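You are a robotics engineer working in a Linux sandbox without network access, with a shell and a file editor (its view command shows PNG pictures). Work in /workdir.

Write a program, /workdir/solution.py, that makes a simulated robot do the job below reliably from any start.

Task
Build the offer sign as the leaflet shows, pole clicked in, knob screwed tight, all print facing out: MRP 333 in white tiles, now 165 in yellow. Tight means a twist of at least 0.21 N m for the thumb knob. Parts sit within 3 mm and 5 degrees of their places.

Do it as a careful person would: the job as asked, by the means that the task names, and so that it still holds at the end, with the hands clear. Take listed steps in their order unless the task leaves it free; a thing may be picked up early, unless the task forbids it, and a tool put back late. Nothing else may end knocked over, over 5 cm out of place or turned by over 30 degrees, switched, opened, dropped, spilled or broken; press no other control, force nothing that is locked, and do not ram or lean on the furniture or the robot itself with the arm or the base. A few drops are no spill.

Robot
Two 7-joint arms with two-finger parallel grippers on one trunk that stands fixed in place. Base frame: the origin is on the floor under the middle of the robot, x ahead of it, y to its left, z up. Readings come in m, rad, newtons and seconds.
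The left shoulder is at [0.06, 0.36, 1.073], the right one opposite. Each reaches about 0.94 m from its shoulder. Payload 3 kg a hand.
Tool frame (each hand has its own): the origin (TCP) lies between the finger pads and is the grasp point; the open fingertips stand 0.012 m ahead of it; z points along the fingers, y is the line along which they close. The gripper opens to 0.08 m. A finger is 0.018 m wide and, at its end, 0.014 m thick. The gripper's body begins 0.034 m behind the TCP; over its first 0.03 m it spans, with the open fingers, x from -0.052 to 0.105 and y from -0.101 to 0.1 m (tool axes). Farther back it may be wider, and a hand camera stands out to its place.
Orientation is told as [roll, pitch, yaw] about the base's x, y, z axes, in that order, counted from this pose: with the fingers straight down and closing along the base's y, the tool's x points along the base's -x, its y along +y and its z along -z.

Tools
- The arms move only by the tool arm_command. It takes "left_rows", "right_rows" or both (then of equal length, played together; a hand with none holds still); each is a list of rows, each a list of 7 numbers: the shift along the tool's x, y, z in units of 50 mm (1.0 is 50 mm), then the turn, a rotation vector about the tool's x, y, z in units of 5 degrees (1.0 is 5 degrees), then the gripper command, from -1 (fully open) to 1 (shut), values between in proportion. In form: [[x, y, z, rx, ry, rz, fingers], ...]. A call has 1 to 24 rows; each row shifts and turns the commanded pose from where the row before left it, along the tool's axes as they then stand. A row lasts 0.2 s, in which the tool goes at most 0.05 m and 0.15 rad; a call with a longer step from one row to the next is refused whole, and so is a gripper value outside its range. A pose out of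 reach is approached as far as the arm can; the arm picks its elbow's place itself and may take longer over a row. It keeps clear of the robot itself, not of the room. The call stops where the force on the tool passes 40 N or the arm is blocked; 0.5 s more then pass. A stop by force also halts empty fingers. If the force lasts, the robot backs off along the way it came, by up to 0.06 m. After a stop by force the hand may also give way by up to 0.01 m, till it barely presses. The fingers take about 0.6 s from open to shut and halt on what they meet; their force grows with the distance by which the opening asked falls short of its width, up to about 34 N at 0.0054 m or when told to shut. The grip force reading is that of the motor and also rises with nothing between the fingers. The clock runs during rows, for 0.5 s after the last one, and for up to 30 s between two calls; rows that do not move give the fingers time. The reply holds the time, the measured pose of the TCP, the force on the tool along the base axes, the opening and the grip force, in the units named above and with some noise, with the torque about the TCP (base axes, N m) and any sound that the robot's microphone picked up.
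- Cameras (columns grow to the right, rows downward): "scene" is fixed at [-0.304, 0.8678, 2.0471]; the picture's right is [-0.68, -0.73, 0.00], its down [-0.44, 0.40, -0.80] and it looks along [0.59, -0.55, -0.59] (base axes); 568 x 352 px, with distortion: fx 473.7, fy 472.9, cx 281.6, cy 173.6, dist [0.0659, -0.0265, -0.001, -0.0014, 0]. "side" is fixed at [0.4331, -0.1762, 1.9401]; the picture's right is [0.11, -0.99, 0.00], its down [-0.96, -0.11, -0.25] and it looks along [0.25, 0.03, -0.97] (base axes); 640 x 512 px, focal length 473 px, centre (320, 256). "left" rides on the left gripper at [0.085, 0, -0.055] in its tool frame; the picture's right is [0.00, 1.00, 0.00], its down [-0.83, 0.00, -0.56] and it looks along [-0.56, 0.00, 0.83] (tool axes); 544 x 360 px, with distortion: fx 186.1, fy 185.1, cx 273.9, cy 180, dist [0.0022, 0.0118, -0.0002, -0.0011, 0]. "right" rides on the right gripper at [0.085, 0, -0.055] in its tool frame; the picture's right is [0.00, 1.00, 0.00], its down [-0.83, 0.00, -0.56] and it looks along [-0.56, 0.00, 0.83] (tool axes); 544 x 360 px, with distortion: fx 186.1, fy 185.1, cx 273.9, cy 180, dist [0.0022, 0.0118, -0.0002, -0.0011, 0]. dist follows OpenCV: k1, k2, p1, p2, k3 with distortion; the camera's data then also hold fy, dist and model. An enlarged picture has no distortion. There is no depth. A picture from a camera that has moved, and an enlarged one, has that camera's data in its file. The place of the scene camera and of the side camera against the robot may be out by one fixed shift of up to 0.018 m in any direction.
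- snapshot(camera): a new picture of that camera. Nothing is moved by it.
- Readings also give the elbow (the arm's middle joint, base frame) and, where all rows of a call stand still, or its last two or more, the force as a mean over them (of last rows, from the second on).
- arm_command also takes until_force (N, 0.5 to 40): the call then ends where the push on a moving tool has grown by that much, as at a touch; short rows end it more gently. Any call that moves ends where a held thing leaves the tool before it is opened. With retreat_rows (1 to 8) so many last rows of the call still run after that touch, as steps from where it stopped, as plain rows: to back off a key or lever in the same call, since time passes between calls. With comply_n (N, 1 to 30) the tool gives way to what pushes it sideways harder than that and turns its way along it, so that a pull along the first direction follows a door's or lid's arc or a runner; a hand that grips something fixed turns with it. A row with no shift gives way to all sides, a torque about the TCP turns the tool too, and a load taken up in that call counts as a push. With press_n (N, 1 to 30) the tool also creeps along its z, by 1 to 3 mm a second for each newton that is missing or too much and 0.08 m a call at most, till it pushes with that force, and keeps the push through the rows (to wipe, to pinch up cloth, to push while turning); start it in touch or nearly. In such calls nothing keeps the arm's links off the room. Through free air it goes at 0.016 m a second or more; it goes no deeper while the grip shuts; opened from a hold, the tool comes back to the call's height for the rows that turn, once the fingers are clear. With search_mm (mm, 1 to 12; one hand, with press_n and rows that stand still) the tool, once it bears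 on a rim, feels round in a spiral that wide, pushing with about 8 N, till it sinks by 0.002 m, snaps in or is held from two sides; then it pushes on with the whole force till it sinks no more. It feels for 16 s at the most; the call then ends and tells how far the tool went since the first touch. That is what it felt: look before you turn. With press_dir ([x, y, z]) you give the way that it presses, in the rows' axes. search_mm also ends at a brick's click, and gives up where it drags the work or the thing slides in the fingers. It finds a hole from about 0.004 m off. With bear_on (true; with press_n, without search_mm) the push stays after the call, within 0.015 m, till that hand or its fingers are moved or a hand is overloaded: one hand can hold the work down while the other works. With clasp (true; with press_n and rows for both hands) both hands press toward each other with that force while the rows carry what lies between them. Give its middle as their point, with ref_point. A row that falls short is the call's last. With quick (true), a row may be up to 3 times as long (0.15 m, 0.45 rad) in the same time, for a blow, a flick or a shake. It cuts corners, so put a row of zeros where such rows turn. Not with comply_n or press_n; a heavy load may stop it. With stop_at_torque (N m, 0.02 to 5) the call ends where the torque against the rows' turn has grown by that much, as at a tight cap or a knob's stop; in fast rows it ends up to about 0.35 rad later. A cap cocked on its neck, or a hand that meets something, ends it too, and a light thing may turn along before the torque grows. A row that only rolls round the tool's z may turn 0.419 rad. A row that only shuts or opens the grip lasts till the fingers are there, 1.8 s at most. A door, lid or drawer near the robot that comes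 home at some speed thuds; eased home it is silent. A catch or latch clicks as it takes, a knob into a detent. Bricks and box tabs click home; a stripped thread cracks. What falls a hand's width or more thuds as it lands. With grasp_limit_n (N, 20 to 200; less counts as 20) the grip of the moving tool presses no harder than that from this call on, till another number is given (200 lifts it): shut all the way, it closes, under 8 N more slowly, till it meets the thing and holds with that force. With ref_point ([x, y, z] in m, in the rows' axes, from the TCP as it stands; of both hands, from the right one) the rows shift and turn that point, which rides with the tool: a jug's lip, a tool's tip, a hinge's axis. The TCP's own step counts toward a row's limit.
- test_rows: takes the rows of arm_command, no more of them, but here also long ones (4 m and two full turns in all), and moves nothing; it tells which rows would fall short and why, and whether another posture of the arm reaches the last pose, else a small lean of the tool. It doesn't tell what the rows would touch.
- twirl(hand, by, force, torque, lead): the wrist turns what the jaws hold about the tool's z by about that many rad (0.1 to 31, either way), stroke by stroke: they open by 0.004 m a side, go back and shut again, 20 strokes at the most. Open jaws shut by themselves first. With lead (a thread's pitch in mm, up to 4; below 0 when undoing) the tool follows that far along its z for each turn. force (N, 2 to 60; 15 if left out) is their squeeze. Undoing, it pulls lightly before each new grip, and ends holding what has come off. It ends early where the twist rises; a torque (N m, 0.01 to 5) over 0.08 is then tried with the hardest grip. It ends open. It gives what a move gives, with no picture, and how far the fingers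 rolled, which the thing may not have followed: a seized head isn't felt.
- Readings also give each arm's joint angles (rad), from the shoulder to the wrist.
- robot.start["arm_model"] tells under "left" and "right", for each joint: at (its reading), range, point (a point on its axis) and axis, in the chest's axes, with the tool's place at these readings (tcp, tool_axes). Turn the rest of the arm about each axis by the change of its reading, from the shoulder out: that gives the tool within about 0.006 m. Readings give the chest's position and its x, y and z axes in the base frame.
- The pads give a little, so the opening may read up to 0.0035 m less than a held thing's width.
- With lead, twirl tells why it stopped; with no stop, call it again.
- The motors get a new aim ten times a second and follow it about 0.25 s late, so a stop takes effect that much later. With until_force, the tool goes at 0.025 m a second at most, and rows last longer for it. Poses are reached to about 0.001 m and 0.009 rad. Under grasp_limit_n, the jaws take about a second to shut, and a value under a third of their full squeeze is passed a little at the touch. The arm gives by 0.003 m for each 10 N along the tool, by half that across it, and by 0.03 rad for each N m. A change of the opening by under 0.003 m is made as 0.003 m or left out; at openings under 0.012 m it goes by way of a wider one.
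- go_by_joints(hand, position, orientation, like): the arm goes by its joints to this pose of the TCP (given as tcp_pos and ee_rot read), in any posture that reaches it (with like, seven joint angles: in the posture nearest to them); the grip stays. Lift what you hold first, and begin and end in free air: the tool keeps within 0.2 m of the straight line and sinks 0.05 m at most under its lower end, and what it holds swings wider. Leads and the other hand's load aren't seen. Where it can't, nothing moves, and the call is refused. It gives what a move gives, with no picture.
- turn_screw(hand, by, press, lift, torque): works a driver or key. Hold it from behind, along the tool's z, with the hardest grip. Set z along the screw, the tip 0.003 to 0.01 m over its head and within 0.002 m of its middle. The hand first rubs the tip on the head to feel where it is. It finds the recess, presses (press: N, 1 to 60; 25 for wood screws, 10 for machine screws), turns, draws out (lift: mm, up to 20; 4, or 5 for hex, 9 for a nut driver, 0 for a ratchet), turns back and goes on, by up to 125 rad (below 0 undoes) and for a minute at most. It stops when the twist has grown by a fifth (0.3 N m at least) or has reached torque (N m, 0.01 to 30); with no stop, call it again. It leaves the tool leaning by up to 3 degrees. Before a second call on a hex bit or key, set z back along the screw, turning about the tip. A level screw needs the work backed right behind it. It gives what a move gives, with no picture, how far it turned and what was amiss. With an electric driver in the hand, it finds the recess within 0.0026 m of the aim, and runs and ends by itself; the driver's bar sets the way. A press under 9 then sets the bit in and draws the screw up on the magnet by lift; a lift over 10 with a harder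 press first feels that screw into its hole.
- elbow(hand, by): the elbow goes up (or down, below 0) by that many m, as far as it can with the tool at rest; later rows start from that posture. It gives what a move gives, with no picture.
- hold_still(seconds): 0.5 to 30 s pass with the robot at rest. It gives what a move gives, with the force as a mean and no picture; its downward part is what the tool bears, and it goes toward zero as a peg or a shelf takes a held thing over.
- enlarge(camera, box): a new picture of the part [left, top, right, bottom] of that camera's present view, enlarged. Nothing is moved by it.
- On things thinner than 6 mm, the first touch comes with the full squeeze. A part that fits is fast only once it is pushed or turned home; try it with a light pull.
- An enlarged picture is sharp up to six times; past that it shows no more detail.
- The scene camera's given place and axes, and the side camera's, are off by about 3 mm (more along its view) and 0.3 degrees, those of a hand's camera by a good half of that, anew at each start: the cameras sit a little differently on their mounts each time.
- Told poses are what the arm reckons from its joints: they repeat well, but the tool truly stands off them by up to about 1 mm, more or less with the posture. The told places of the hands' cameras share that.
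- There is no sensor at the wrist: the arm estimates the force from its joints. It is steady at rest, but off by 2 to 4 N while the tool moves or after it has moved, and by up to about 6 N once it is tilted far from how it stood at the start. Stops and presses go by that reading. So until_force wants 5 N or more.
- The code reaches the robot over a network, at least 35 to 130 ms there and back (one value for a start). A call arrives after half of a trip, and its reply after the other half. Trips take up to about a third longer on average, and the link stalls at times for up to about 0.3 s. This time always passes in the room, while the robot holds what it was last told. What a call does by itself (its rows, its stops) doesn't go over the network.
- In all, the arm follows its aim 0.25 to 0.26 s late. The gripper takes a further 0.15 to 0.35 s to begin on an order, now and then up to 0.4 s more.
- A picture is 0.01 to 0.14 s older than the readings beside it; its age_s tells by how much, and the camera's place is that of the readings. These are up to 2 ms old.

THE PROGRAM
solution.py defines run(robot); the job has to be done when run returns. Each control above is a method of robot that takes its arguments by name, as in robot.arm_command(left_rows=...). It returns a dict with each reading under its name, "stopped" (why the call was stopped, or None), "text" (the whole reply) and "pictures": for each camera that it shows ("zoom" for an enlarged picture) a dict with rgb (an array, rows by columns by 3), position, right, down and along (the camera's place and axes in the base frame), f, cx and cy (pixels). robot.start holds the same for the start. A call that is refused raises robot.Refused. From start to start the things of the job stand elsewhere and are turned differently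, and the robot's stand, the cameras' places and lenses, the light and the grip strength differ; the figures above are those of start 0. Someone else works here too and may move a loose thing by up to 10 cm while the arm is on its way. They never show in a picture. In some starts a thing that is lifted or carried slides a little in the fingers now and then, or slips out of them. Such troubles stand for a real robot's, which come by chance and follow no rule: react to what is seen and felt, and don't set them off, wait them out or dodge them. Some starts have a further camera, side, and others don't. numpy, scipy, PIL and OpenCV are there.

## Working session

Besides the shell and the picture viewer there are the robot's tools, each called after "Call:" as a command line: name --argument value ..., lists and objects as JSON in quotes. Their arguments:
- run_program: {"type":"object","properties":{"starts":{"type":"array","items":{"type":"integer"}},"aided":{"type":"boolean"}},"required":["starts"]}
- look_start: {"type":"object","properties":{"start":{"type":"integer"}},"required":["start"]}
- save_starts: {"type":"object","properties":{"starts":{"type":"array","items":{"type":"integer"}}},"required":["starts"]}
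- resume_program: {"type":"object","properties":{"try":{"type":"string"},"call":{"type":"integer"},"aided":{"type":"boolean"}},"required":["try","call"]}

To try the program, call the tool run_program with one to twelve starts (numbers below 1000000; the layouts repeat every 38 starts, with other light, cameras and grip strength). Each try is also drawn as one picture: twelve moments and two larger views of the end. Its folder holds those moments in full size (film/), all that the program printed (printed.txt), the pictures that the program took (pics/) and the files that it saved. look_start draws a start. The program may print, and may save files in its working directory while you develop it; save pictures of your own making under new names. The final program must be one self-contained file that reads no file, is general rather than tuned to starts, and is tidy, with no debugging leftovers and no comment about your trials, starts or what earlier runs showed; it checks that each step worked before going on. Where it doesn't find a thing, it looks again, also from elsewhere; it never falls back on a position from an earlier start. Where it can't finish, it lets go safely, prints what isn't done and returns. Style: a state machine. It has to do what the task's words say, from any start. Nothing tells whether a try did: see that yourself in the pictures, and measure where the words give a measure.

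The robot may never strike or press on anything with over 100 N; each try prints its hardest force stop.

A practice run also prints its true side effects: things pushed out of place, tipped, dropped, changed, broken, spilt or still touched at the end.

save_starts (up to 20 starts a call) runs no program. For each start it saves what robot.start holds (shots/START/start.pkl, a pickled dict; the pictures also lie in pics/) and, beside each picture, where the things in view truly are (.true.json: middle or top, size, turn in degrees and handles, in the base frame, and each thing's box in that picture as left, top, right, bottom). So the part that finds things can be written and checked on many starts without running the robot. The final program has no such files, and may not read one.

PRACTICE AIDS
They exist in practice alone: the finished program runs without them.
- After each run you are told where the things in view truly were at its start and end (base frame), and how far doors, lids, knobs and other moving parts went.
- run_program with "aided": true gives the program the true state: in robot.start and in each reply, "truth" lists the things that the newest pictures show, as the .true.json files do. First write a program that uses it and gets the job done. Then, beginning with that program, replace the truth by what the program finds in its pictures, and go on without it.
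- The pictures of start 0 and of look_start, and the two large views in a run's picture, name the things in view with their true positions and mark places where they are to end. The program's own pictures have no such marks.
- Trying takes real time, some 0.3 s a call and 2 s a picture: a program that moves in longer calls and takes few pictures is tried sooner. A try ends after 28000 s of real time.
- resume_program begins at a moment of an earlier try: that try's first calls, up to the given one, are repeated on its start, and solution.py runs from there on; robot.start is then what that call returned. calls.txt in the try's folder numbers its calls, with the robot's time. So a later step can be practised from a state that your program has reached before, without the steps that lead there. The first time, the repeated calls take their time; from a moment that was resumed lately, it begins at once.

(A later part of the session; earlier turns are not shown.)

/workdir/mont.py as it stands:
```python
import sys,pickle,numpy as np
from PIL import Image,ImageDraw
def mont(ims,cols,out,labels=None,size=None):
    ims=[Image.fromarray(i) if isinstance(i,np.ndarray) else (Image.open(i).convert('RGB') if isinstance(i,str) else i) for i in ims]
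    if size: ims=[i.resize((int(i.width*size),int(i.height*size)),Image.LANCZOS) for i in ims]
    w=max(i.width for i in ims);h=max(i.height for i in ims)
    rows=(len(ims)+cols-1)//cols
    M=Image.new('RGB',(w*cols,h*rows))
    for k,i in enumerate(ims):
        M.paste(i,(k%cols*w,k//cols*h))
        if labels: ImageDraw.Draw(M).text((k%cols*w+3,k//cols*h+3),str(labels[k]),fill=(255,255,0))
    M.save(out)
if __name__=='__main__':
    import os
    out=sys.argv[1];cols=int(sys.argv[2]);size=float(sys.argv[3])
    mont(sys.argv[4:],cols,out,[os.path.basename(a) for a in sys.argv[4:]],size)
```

View /workdir/v/m.png

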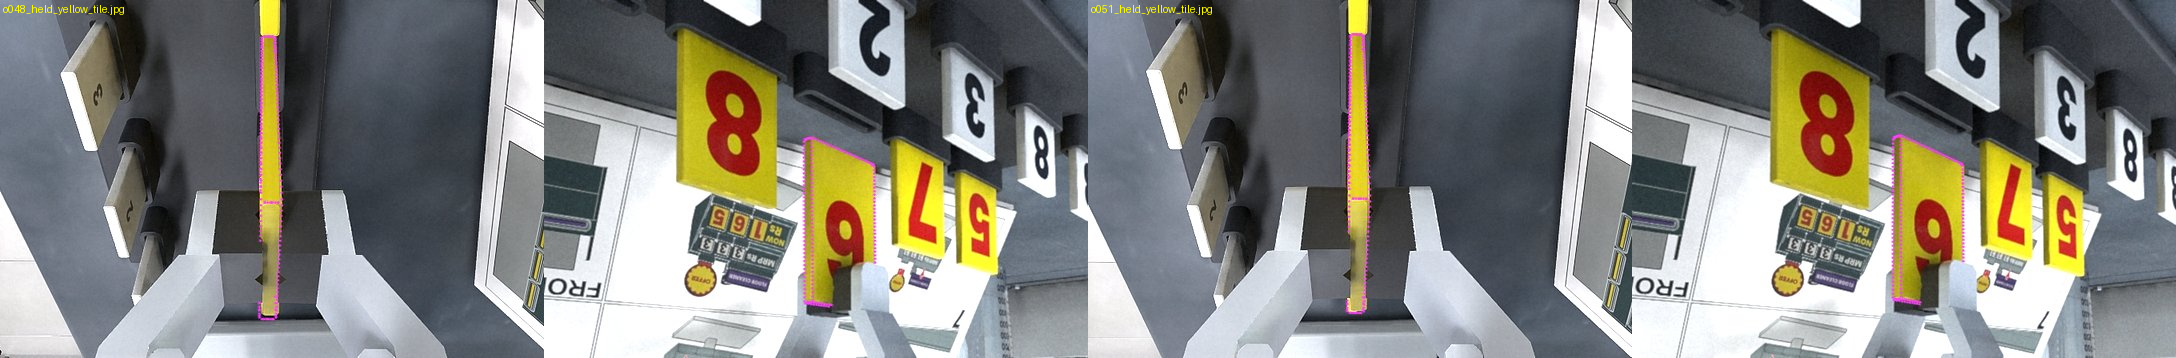

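```bash
cd /workdir && awk '/approach .* yellow tile 6/{p=1} p' runs/039_start189/log.txt | grep -E "fit tile rack|held|side|SETBACK|way" | tail -52 | sed 's/  */ /g' | cut -c1-130; python3 mont.py v/m.png 2 1.4 runs/039_start189/o046*.jpg runs/039_start189/o047*.jpg; grep "tile holder" -o runs/039_start189/log.txt | head -1; head -12 runs/039_start189/log.txt | cut -c1-150
```

```text
 SETBACK the yellow tile did not go in height 16.1
 way [[-1, 30, 94], [-1, 30, 176], [113, 30, 176], [113, 30, 96]]
 o055 fit tile rack 0.61 moved [ 0.1 -0.2 0.1] 0.0deg err [1.1 0.4 0.7] h0 tilt0 
 o056 side 0.63 bias [ 0.9 -0.3 0. ] span 275 slant 67 yaw 52
 o057 held yellow tile 2 0.63/0.64/0.63 moved [ 0. -1.2 1.5] 0.2deg err [ 0.1 -1.4 1.6] h-1 tilt1
 SETBACK the yellow tile did not go in height 17.2
 way [[113, 30, 94], [113, 30, 175], [-2, 30, 175], [-2, 30, 95]]
 o058 fit tile rack 0.55 moved [ 0.1 0.1 -0.3] 0.0deg err [1.2 0.4 0.5] h0 tilt0 
 o059 side 0.67 bias [ 1. 0.6 -0.7] span 273 slant 67 yaw 53
 o060 held yellow tile 2 0.68/0.69/0.71 moved [-0.1 2. -1.1] 0.3deg err [0.9 0. 0.7] h-1 tilt1
 SETBACK the yellow tile did not go in height 16.5
 way [[0, 31, 94], [1, 29, 96]]
 o061 fit tile rack 0.52 moved [-1.2 -1.2 0.2] 0.0deg err [-0. -0.7 0.7] h0 tilt0 
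 o062 side 0.68 bias [-0.3 -2.1 -0.6] span 331 slant 68 yaw 2
 o063 held yellow tile 2 0.75/0.75/0.71 moved [-0.1 0.1 -0.9] 1.0deg err [ 0.2 -0.8 0. ] h-2 tilt1
 SETBACK the yellow tile did not go in height 13.2
 way [[3, 28, 92], [6, 16, 95], [9, -50, 160], [16, 55, 162], [37, 92, 132], [119, 65, 130], [115, 29, 97]]
 o064 fit tile rack 0.61 moved [ 1.2 1.2 -0.2] 0.1deg err [1.2 0.5 0.4] h0 tilt0 
 o065 side 0.62 bias [ 0.8 -0.2 -0.3] span 275 slant 67 yaw 53
 o066 held yellow tile 2 0.69/0.71/0.71 moved [ 0. -0.5 0.5] 1.1deg err [ 0.7 -0.2 0.8] h-1 tilt0
 SETBACK the yellow tile did not go in height 16.3
 way [[114, 30, 94], [114, 30, 176], [0, 30, 176], [0, 30, 96]]
 o067 fit tile rack 0.57 moved [ 0.2 -0. 0. ] 0.0deg err [1.4 0.5 0.4] h0 tilt0 
 o068 side 0.67 bias [ 0.8 0.6 -0.6] span 276 slant 66 yaw 52
 o069 held yellow tile 2 0.70/0.70/0.67 moved [-0.1 0.2 0.4] 0.4deg err [ 0.8 -0.5 0.9] h-1 tilt1
 SETBACK the yellow tile did not go in height 16.7
 way [[0, 31, 94], [1, 29, 96]]
 o070 fit tile rack 0.54 moved [-1.3 -1. 0.4] 0.0deg err [ 0.1 -0.6 0.8] h0 tilt0 
 o071 side 0.71 bias [-0.1 -1.8 -0.4] span 332 slant 68 yaw 2
 o072 held yellow tile 2 0.74/0.74/0.73 moved [-0. -0.1 -0.6] 0.8deg err [ 0.5 -0.3 0.2] h-2 tilt1
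 SETBACK the yellow tile did not go in height 13.7
 way [[3, 28, 92], [6, 17, 95], [8, -49, 160], [15, 56, 162], [36, 92, 132], [119, 66, 130], [115, 29, 97]]
 o073 fit tile rack 0.62 moved [ 1.2 1.1 -0.2] 0.1deg err [1.3 0.5 0.6] h0 tilt0 
 o074 side 0.63 bias [ 0.9 -0.2 0. ] span 276 slant 67 yaw 53
 o075 held yellow tile 2 0.64/0.65/0.62 moved [-0. -0.9 0.9] 0.6deg err [ 0.9 -0.9 1.1] h-1 tilt0
 SETBACK the yellow tile did not go in height 16.7
 way [[113, 30, 94], [113, 30, 176], [-1, 30, 176], [-1, 30, 96]]
 o076 fit tile rack 0.55 moved [-0.2 -0.1 -0.1] 0.1deg err [1.1 0.4 0.5] h0 tilt0 
 o077 side 0.67 bias [ 0.8 0.3 -0.8] span 274 slant 67 yaw 53
 o078 held yellow tile 2 0.70/0.71/0.67 moved [-0.1 1.3 -0.1] 0.3deg err [ 0.8 -0.6 1.1] h-1 tilt1
 SETBACK the yellow tile did not go in height 16.9
 way [[0, 30, 94], [1, 29, 95]]
 o079 fit tile rack 0.54 moved [-1.2 -1.2 0.1] 0.1deg err [-0.1 -0.7 0.6] h0 tilt0 
 o080 side 0.71 bias [-0.3 -1.7 -0.5] span 332 slant 68 yaw 2
 o081 held yellow tile 2 0.78/0.78/0.77 moved [-0. 0.1 -1.1] 0.8deg err [-0.3 -0.9 -0.1] h-2 tilt1
 SETBACK the yellow tile did not go in height 13.3
 way [[2, 28, 92], [5, 17, 95], [8, -50, 160], [15, 55, 162], [36, 92, 132], [119, 65, 130], [115, 29, 97]]
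 o082 fit tile rack 0.60 moved [ 1.2 1.4 -0. ] 0.1deg err [1.1 0.6 0.6] h0 tilt0 
 o083 side 0.64 bias [ 0.6 -0.1 -0.1] span 276 slant 66 yaw 53
 o084 held yellow tile 2 0.68/0.69/0.68 moved [ 0.2 -0.8 1. ] 1.1deg err [ 0.6 -0.7 1.3] h-1 tilt0
 SETBACK the yellow tile did not go in height 16.1
 way [[113, 29, 93], [121, -6, 134], [162, -34, 119], [179, -55, 80]]
#0 0s/0s calibrate 
#4 0s/3s survey 
      o001 find tile rack 0.68 [579.5 236.0 876.0] h0.1 t0.0  21s
      o002 find parts holder 0.43 [620.7 -324.9 876.0] h-0.0 t0.0  18s
      o003 find foot 0.44 [648.4 -71.6 875.7] h2.9 t0.0  err [ 0.5  1.3 -0.1] h-0 tilt0 59s
      o004 find frame 0.43 [696.6 -303.3 884.0] h0.1 t0.0  err [ 1.9 -0.3  0.5] h0 tilt0 63s
#10 3s/166s search tile rack
      o005 find tile rack 0.56 [579.7 235.7 876.0] h0.1 t0.0  4s
      o006 find tile rack 0.62 [579.3 235.9 876.0] h0.1 t0.0  3s
      look_for tile rack True 0.70 
#16 37s/194s search parts holder
      o007 find parts holder 0.36 [623.0 -325.3 876.0] h-0.3 t0.0  err [ 3.  -0.3  0. ] h-0 tilt0 3s
```

View /workdir/v/m.png

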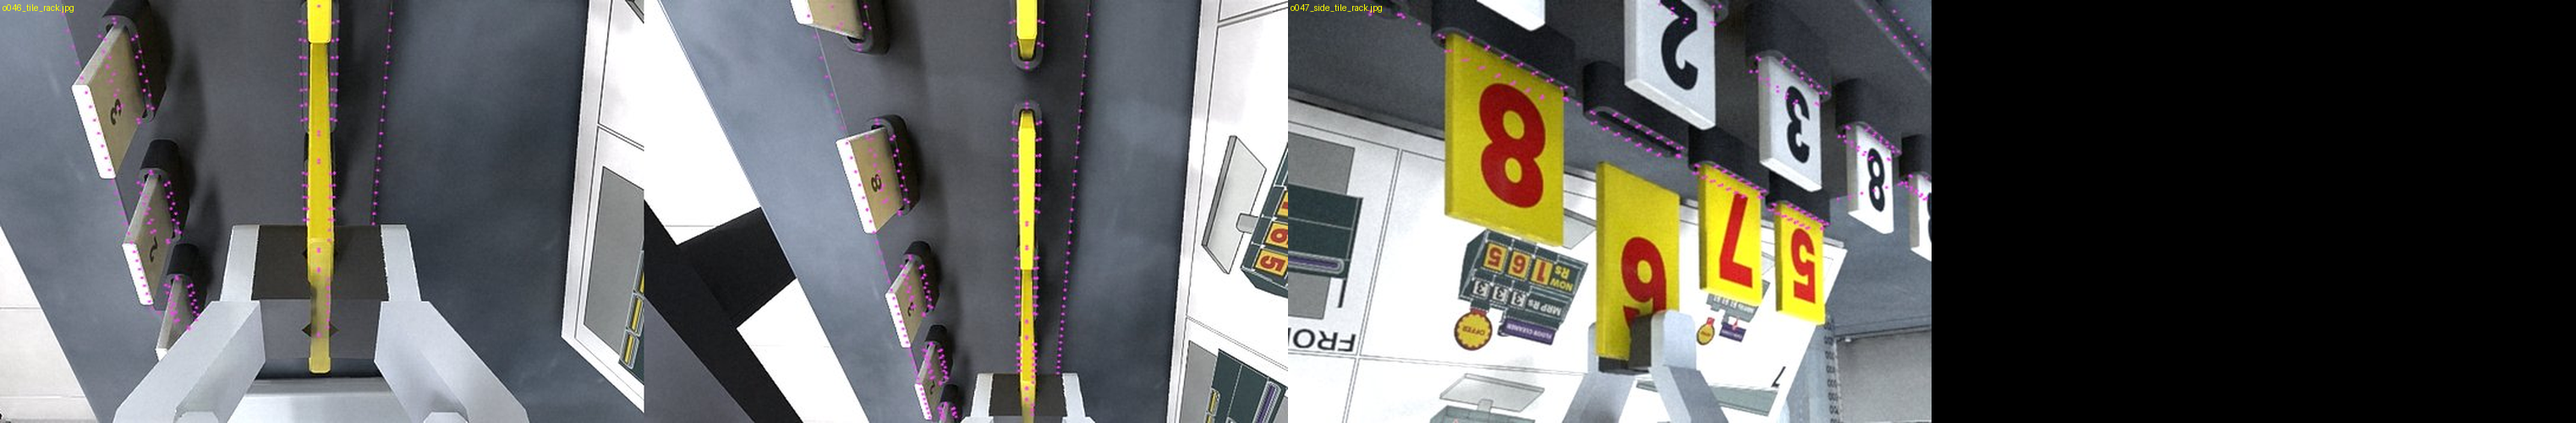

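```bash
cd /workdir && wc -l src/*.py && cat src/90_job.py
```

```text
    13 src/00_head.py
    99 src/10_geometry.py
   173 src/20_shape.py
   220 src/30_parts.py
   337 src/40_vision.py
   164 src/43_fallen.py
    44 src/45_digits.py
   293 src/50_arm.py
   322 src/60_world.py
    97 src/65_grips.py
   266 src/67_plans.py
   329 src/70_eyes.py
   478 src/90_job.py
  2835 total


# ---------------------------------------------------------------------------
# The job: a state machine.  Each state does one thing and gives the next one.
# ---------------------------------------------------------------------------

NOW_PRICE, MRP = "165", "333"
SETBACKS_PER_STEP, MOVES_PER_STEP, MOST_DRAGS = 12, 20, 4

Step = namedtuple("Step", "name seat digit")


class Job:
    def __init__(self, robot):
        self.arms = [Arm(robot, "left"), Arm(robot, "right")]
        self.world = world = World(self.arms)
        self.eyes = Eyes(world)
        self.steps = [
            Step("pole clicked into the foot", Seat(world.foot, POLE, at(POLE_IN_FOOT), 36.0), None),
            Step("frame on the pole", Seat(world.pole, FRAME, at(FRAME_ON_POLE), 57.2, tip=SLEEVE_MOUTH), None),
            Step("knob screwed tight", Seat(world.frame, KNOB, at(KNOB_ON_FRAME), 7.6), None),
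            *[Step(f"yellow {digit} in the now row", Seat(world.frame, YELLOW_TILE, at(place), SLOT_DEPTH), digit)
              for digit, place in zip(NOW_PRICE, YELLOW_SLOTS)],
            *[Step(f"white {digit} in the MRP row", Seat(world.frame, WHITE_TILE, at(place), SLOT_DEPTH), digit)
              for digit, place in zip(MRP, WHITE_SLOTS)],
            Step("name plate in the frame", Seat(world.frame, PLATE, at(PLATE_SLOT), SLOT_DEPTH), None),
            Step("disc in the frame", Seat(world.frame, DISC, at(DISC_SLOT), SLOT_DEPTH), None)]
        self.step = self.move = self.pull = self.trying = self.taken_at = self.taken_from = None
        self.foot_placed = self.knob_sought = False
        self.setbacks, self.moves, self.misfits, self.drags = Counter(), Counter(), Counter(), 0

    def run(self):
        state = self.calibrate
        while state:
            try:
                state = state()
            except (Setback, ArithmeticError, ValueError) as setback:
                print(f"Setback: {setback}.")
                self.world.foot.sure &= not isinstance(setback, Bump)
                state = self.after_setback(state)
        undone = [step.name for step in self.steps if not self.done(step)]
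        print("Not done: " + "; ".join(undone) + "." if undone else "The sign is built.")

    def after_setback(self, state):
        if state == self.finish:
            return None
        if state == self.give_up:
            return self.finish
        self.setbacks[self.step] += 1
        return self.give_up if self.setbacks[self.step] > SETBACKS_PER_STEP + 2 else self.recover

    def done(self, step):
        part = self.world.occupant(step.seat)
        return bool(part and part.fast)

    def candidates(self, step):
        """The parts that may go into a step's seat."""
        taken = [other.seat for other in self.steps if other is not step]
        return [thing for thing in self.world.things
                if thing.shape is step.seat.shape and thing.digit == step.digit and thing.seat not in taken]

    # Getting ready

    def calibrate(self):
        for arm in self.arms:
            for _ in range(4):
                if arm.calibrate():
                    break
                arm.go(nudged(arm.aim, (-0.04, 0.03 * arm.handedness, 0.01)))
        return self.choose

    def choose(self):
        """Decides what comes next."""
        world, self.trying = self.world, None
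        if not world.station.known:
            return self.survey
        world.true_up()
        self.step = next((step for step in self.steps if not self.done(step)), None)
        parts = self.candidates(self.step) if self.step else []
        for thing in (world.rack, world.holder, world.foot, world.frame, *parts):
            if not thing.root.sure:
                return partial(self.search, thing.root)
        if any(world.load_of(arm) for arm in self.arms):
            self.replan()
            return self.carry
        if self.step is None:
            return self.inspect
        if world.occupant(self.step.seat):
            return self.secure
        if not all(self.candidates(step) for step in self.steps):
            return self.read_tiles
        if not self.foot_placed and self.drags < MOST_DRAGS:
            return self.plan_pull
        return self.plan_move

    def plan_move(self):
        """Plans for a fallen part first."""
        world, seat, parts = self.world, self.step.seat, self.candidates(self.step)
        parts = [part for part in parts if part.fallen] or parts
        self.moves[self.step] += 1
        if self.moves[self.step] > MOVES_PER_STEP:
            return self.give_up
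        self.move = (next_move(world, parts, seat) or clearing_move(world, parts, seat)
                     or fishing_move(world, parts[0], self.eyes.chance))
        if not self.move:
            parts[0].root.sure = False
            raise Setback(f"no hand can bring the {parts[0].name} to its place")
        return self.approach

    def replan(self):
        """Plans anew for the part in the hand, as it now sits there.  Gives whether it goes to another place."""
        move = self.move
        if move.seat and move.part.shape is self.step.seat.shape:
            self.move = next_move(self.world, [move.part], self.step.seat) or move._replace(seat=None)
        return not self.move.seat or not near(*(each.seat.goal(each.offset) for each in (move, self.move)), 5 * MM, 5 * DEG)

    def survey(self):
        self.eyes.survey()
        return self.choose

    def search(self, thing):
        world = self.world
        seats = (self.move.seat, self.taken_from) if self.move and thing is self.move.part else ()
        if any(self.eyes.look_in(thing, seat) for seat in seats
               if seat and seat.base is not world.station and not world.occupant(seat)):
            return self.choose
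        if self.eyes.hunt(thing):
            thing.sightings += [thing.middle] * thing.fallen
        elif thing.sightings and self.setbacks[self.step] < SETBACKS_PER_STEP / 2:
            thing.sightings = []
        else:
            print(f"The {thing.name} is nowhere to be seen.")
            return self.give_up
        return self.choose

    def read_tiles(self):
        for slant in (42, 54, 32):
            self.eyes.read_tiles(slant)
            if all(tile.digit for tile in self.world.tiles):
                break
        if not all(self.candidates(step) for step in self.steps):
            self.world.rack.sure = False
            raise Setback("a digit is missing from the rack")
        return self.choose

    def plan_pull(self):
        """Draws the foot nearer, if the hands could not build the sign where it stands."""
        world, foot = self.world, self.world.foot
        if not self.knob_sought:
            self.knob_sought = True
            self.eyes.hunt(world.knob, 10)
        trials = []
        for pull in foot_pulls(world)[:16]:
            move = Relay(world, foot, [], [world.bare_place(FOOT, nudged(foot.pose, pull))], GRIPS[FOOT]).first_move()
            if move or not pull.any():
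                trials.append((self.rehearse(pull), pull, move))
                if trials[-1][0] == 0:
                    break
        if not trials:
            raise Setback("the foot cannot be brought within reach")
        _, self.pull, self.move = min(trials, key=lambda trial: trial[0])
        self.foot_placed = not self.pull.any()
        return self.choose if self.foot_placed else self.approach

    def rehearse(self, pull):
        """How many steps could not be planned once the foot is pulled so far."""
        world, failures = self.world, 0
        with world.supposing():
            world.foot.pose = nudged(world.foot.pose, pull)
            for step in self.steps:
                while not world.occupant(step.seat):
                    parts = self.candidates(step)
                    move = next_move(world, parts, step.seat, makeshift=False) if parts[0].known else None
                    if move:
                        world.set_in(move.part, move.seat, move.offset)
                    else:
                        failures += parts[0].known
                        world.set_in(parts[0], step.seat, step.seat.offsets[0])
        return failures

    # Moving a part

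    def approach(self):
        """Comes over the part and measures it from ever nearer."""
        _, arm, part, each, _, _ = self.move
        self.trying = part.pose @ each.pose
        self.eyes.travel(arm, arm.within_reach(drawn_back(part.pose @ each.pose, 0.06), 0.01))
        arm.set_opening(each.opening)
        self.eyes.observe(arm, part)
        if part.digit and not part.fallen:
            if read_digit(part.shape, part.pose, arm.look_at(part.corners)) not in (part.digit, None):
                part.root.sure = False
                raise Setback(f"the {part.name} bears another digit")
        arm.go(arm.within_reach(drawn_back(part.pose @ each.pose, 0.018), 0.003), stride=0.015, touch=15)
        self.eyes.observe(arm, part, 0.5)
        return self.grasp

    def lower_fingers(self, arm, end, feel):
        """Lowers the open fingers to a pose, or to a touch just short of it.  Gives whether they got there."""
        start = drawn_back(end, 0.012 + feel)
        arm.settle(start)
        down = unit((end - start)[:3, 3])
        if not arm.creep(down * (down @ (end - arm.pose)[:3, 3]), 8, stride=0.002 if feel else 0.004):
            return True
        there = distance(arm.pose, end) < max(3 * MM, feel + 1.2 * MM)
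        if not (there and feel):
            arm.creep(-down * (MM if there else 6 * MM))
        return there

    def grasp(self):
        """Lowers the fingers round the part and takes it.  In a narrow gap they try a little to each side."""
        _, arm, part, each, _, _ = self.move
        target = part.pose @ each.pose
        asides = (0, 0.7, -0.7, 0) if each.opening - each.width < 6 * MM else (0,)
        if not any(self.lower_fingers(arm, drawn_back(target @ at((0, aside, 0)), -each.feel), each.feel) for aside in asides):
            part.root.sure = False
            raise Setback(f"the fingers met something over the {part.name}")
        arm.grip = each
        arm.set_opening(0.0)
        if arm.empty() or self.move.seat and not arm.holds():
            part.root.sure = False
            raise Setback(f"the fingers did not close on the {part.name}")
        if part is self.world.foot:
            return self.drag
        self.taken_at, self.taken_from, part.sightings = arm.pose, part.seat, []
        lift, miss = part.lift, (invert(arm.pose) @ target)[:3, 3]
        part.attach(arm, shift(miss[0], 0, miss[2]) @ invert(each.pose))
        arm.heard_snap = False
        if arm.creep(lift * EZ, 30, stride=0.006):
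            raise Setback(f"the {part.name} did not come free")
        return self.carry

    def drag(self):
        """Draws the foot over the table.  It lags behind the fingers, so it is looked for anew."""
        arm, foot = self.move.arm, self.world.foot
        start, self.drags = arm.pose, self.drags + 1
        arm.creep(self.pull + 5 * MM * unit(self.pull), 30, stride=0.006)
        foot.pose = nudged(foot.pose, (arm.pose - start)[:3, 3] * (1, 1, 0))
        arm.set_opening(self.move.grip.opening)
        arm.creep(0.05 * EZ, stride=0.02)
        foot.sure = False
        return self.choose

    def tool_goal(self, height):
        """The pose of the tool that holds the part so far above the end of its seat."""
        move = self.move
        return raised(move.seat.goal(move.offset), height) @ invert(move.part.offset)

    def carry(self):
        _, arm, part, _, seat, _ = self.move
        if not seat:
            return self.lay_down
        self.trying = self.tool_goal(0.0)
        self.eyes.travel(arm, arm.within_reach(self.tool_goal(seat.entry + 0.015), 0.003))
        if not arm.holds():
            raise Setback(f"the {part.name} has left the fingers")
        return self.align

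    def align(self):
        """Measures the seat and the part in the hand, and brings the one right over the other."""
        _, arm, part, each, seat, _ = self.move
        base, views = seat.base, [arm.look_at(part.corners, 0.01)]
        if base is not self.world.station:
            both = [*views, arm.look_at(base.edges_near(seat.mouth, 0.11))]
            self.eyes.require(base, both, self.eyes.sway(base, 0.6))
            if self.eyes.hidden(base, both) or part.shape is not FRAME and (not each.short or self.setbacks[self.step]):
                views += filter(None, [self.eyes.side_view(arm, seat)])
            if part.shape is KNOB:
                self.eyes.centre_on_stud([*views, both[1]])
        before = part.corners
        self.eyes.observe_load(arm, views)
        if np.abs(part.corners - before).max() > 5 * MM and self.replan():
            return self.carry
        goal = self.tool_goal(seat.entry + 0.004)
        arm.go(goal, stride=0.008)
        arm.settle(goal, carry(part.offset, seat.tip))
        return self.start_knob if seat.shape is KNOB and base is self.world.frame else self.insert

    def height(self):
        """How far the held part is above the end of its seat."""
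        move = self.move
        return carry(move.part.pose, move.seat.tip)[2] - carry(move.seat.goal(move.offset), move.seat.tip)[2]

    def insert(self):
        """Lowers the part into its seat.  The frame feels its way on if it lands on the rim."""
        _, arm, part, each, seat, _ = self.move
        end = min(each.short, seat.entry)
        beyond = 0.0 if end else 4 * MM
        arm.creep((end - beyond - self.height()) * EZ, 7 if part.shape in TILES else 12, stride=0.0025)
        if self.height() > end + 3 * MM and part.shape is FRAME:
            arm.press(9, search_mm=4)
            arm.ease()
        if self.height() > end + (10 if seat.base in (self.world.station, self.world.foot) else 3) * MM:
            raise Setback(f"the {part.name} did not go in")
        return self.click if seat.base is self.world.foot else self.release

    def start_knob(self):
        """Sets the knob on the stud with a light push.  If it lands on the stud's rim, it feels its way on.

        The push is not ended by a touch, because the hand would give way and draw the knob off again."""
        arm = self.move.arm
        if arm.creep(((KNOB_LOOSE - 2) * MM - self.height()) * EZ, stride=0.002):
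            raise Setback("the knob met something over the stud")
        if self.height() > (KNOB_LOOSE + 1.2) * MM:
            arm.press(9, search_mm=3)
            self.world.foot.sure = False
        return self.release

    def click(self):
        """Presses the pole until its catch is heard."""
        arm = self.move.arm
        for extra in (4, 7, 9, 9):
            if not arm.heard_snap:
                arm.press(30)
            if not arm.heard_snap:
                arm.creep(-0.008 * EZ, extra, stride=0.001)
            arm.ease()
        if not arm.heard_snap:
            raise Setback("the pole did not click")
        return self.release

    def release(self):
        _, arm, part, each, seat, offset = self.move
        arm.set_opening(each.width + RELEASE)
        self.world.set_in(part, seat, offset)
        arm.rise()
        return self.choose

    def lay_down(self):
        """Lays the part on a free spot of the table, to be looked for and taken anew."""
        arm = self.move.arm
        self.trying = laying_stand(self.world, arm)
        self.eyes.travel(arm, self.trying)
        self.let_go(arm)
        return self.choose

    def let_go(self, arm):
        """Lowers what the hand holds until it touches, and leaves it there."""
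        part = self.world.load_of(arm)
        if arm.empty() or not arm.creep((TABLE_TOP - arm.pose[2, 3]) * EZ, 7):
            raise Setback(f"the {part.name} could not be set down")
        arm.open_a_little()
        part.lose()
        arm.rise(0.04)

    # Making a part fast

    def secure(self):
        """Chooses how to make the part in the seat fast.  One that keeps sitting badly is put in anew."""
        seat = self.step.seat
        part = self.world.occupant(seat)
        if part.shape is KNOB:
            return self.tighten
        if self.misfits[seat] >= 2:
            self.misfits[seat] = 0
            self.move = next_move(self.world, [part], seat)
            if self.move:
                return self.approach
        return self.press_home if part.shape in TILES or part.shape in CARDS and self.misfits[seat] else self.verify

    def tighten(self):
        """Runs the knob down with a light grip, then tightens it with a firm one."""
        world, seat = self.world, self.step.seat
        knob = world.occupant(seat)
        arm, stand = twirl_stand(self.arms, seat.goal(knob.offset))
        self.eyes.travel(arm, arm.within_reach(raised(stand, 0.03), 0.006))
        arm.set_opening(0.046)
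        view = arm.look_at(knob.corners, 0.02)
        self.eyes.require(world.frame, [view, arm.look_at(world.frame.corners)], self.eyes.sway(world.frame, 0.6))
        knob.offset = raised(seat.offsets[0], KNOB_LOOSE * MM / 2)
        self.eyes.require(knob, [view], freedoms(move=(1, 1, 4)))
        stand = nudged(stand, carry(knob.pose, (0, 0, KNOB_GRASP * MM)) - stand[:3, 3])
        arm.settle(raised(stand, 0.012))
        if arm.creep(stand[:3, 3] - arm.pose[:3, 3], 8):
            raise Setback("the fingers met something over the knob")
        for _ in range(3):
            if arm.twirl(20, 15, 0.3):
                break
        stops_felt = 0
        for _ in range(6):
            stops_felt += arm.twirl(0.8, 60, 0.4)
            if stops_felt == 2:
                break
        arm.set_opening(0.046)
        arm.rise()
        if stops_felt < 2:
            raise Setback("the knob did not come tight")
        return self.verify

    def press_home(self):
        """Pushes a card to the end of its slot with the shut fingertips."""
        arm, stand = pressing_stand(self.world, self.world.occupant(self.step.seat))
        self.eyes.travel(arm, arm.within_reach(raised(stand, 0.028), 0.003))
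        arm.set_opening(0.0)
        arm.go(raised(stand, 0.014), stride=0.008)
        arm.creep(-0.018 * EZ, 12, stride=0.003)
        arm.rise()
        arm.set_opening(0.046)
        return self.verify

    def verify(self):
        """Looks whether the part sits home."""
        seat, eyes = self.step.seat, self.eyes
        part = self.world.occupant(seat)
        part.offset = seat.nearest(part.offset)
        view = eyes.view_of(part)
        eyes.measure(seat.base, [view], eyes.sway(seat.base, 0.5))
        eyes.require(part, [view], freedoms(move=(1.5, 1.5, 3), rotation=(1.5, 1.5, 1)))
        aside, above, angle = seat.misfit(part.offset)
        if aside > 3.5 * MM or above > 2.5 * MM or angle > 4.5 * DEG:
            self.misfits[seat] += 1
            raise Setback(f"the {part.name} does not sit home")
        part.fast = True
        for arm in self.arms:
            arm.wary = False
        return self.choose

    def inspect(self):
        """Looks from the front whether all is still in the sign."""
        world, eyes = self.world, self.eyes
        sign = world.family(world.frame.root)
        arm = eyes.stand_over(np.vstack([thing.corners for thing in sign[2:]]), 0.24, 50, hidden=sign)
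        eyes.observe(arm, world.frame)
        for step in self.steps[3:]:
            card = world.occupant(step.seat)
            card.fast = eyes.measure(card, [arm.look_at(card.corners, 0.015)], eyes.sway(card))
            if not card.fast:
                raise Setback(f"the {card.name} does not show in the sign")
        return self.finish

    # Setbacks and the end

    def recover(self):
        """Takes stock of the hands and draws them up, clear of the work."""
        world = self.world
        for arm in self.arms:
            arm.read(arm.call("hold_still", seconds=0.5))
            arm.aim, part = arm.pose, world.load_of(arm)
            if part and arm.empty():
                self.write_off(part)
            elif part and not arm.holds():
                self.move = self.move._replace(seat=None)
            elif not part and arm.opening == 0 and not arm.empty():
                arm.open_a_little()
            for _ in range(6):
                if world.room(arm, arm.pose, arm.gap) > 8 * MM or arm.creep(0.012 * EZ, 20, stride=0.006):
                    break
        if self.trying is not None:
            self.move.arm.failures.append(self.trying)
        return self.give_up if self.setbacks[self.step] > SETBACKS_PER_STEP else self.choose

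    def write_off(self, part):
        """A part that has left the fingers is taken to lie below them, a little way back."""
        back = (self.taken_at - part.base.pose)[:3, 3]
        x, y, _ = part.middle + unit(back) * min(np.linalg.norm(back), 0.06)
        part.lose()
        top = relief(self.world.bodies(part), list(product(x + np.arange(-0.04, 0.05, 0.01), y + np.arange(-0.04, 0.05, 0.01))))
        part.pose, self.trying = shift(x, y, top.max()) @ ways_to_rest(part.shape)[0], self.taken_at

    def give_up(self):
        """Sets down what a hand still holds, if it can on a free spot."""
        for arm in filter(self.world.load_of, self.arms):
            with suppress(Setback):
                self.eyes.travel(arm, laying_stand(self.world, arm))
            self.let_go(arm)
        return self.finish

    def finish(self):
        """Takes the hands clear of the work."""
        for arm in self.arms:
            try:
                self.eyes.park(arm)
            except Setback:
                arm.creep(0.06 * EZ, 20, stride=0.01)


def run(robot):
    Job(robot).run()
```

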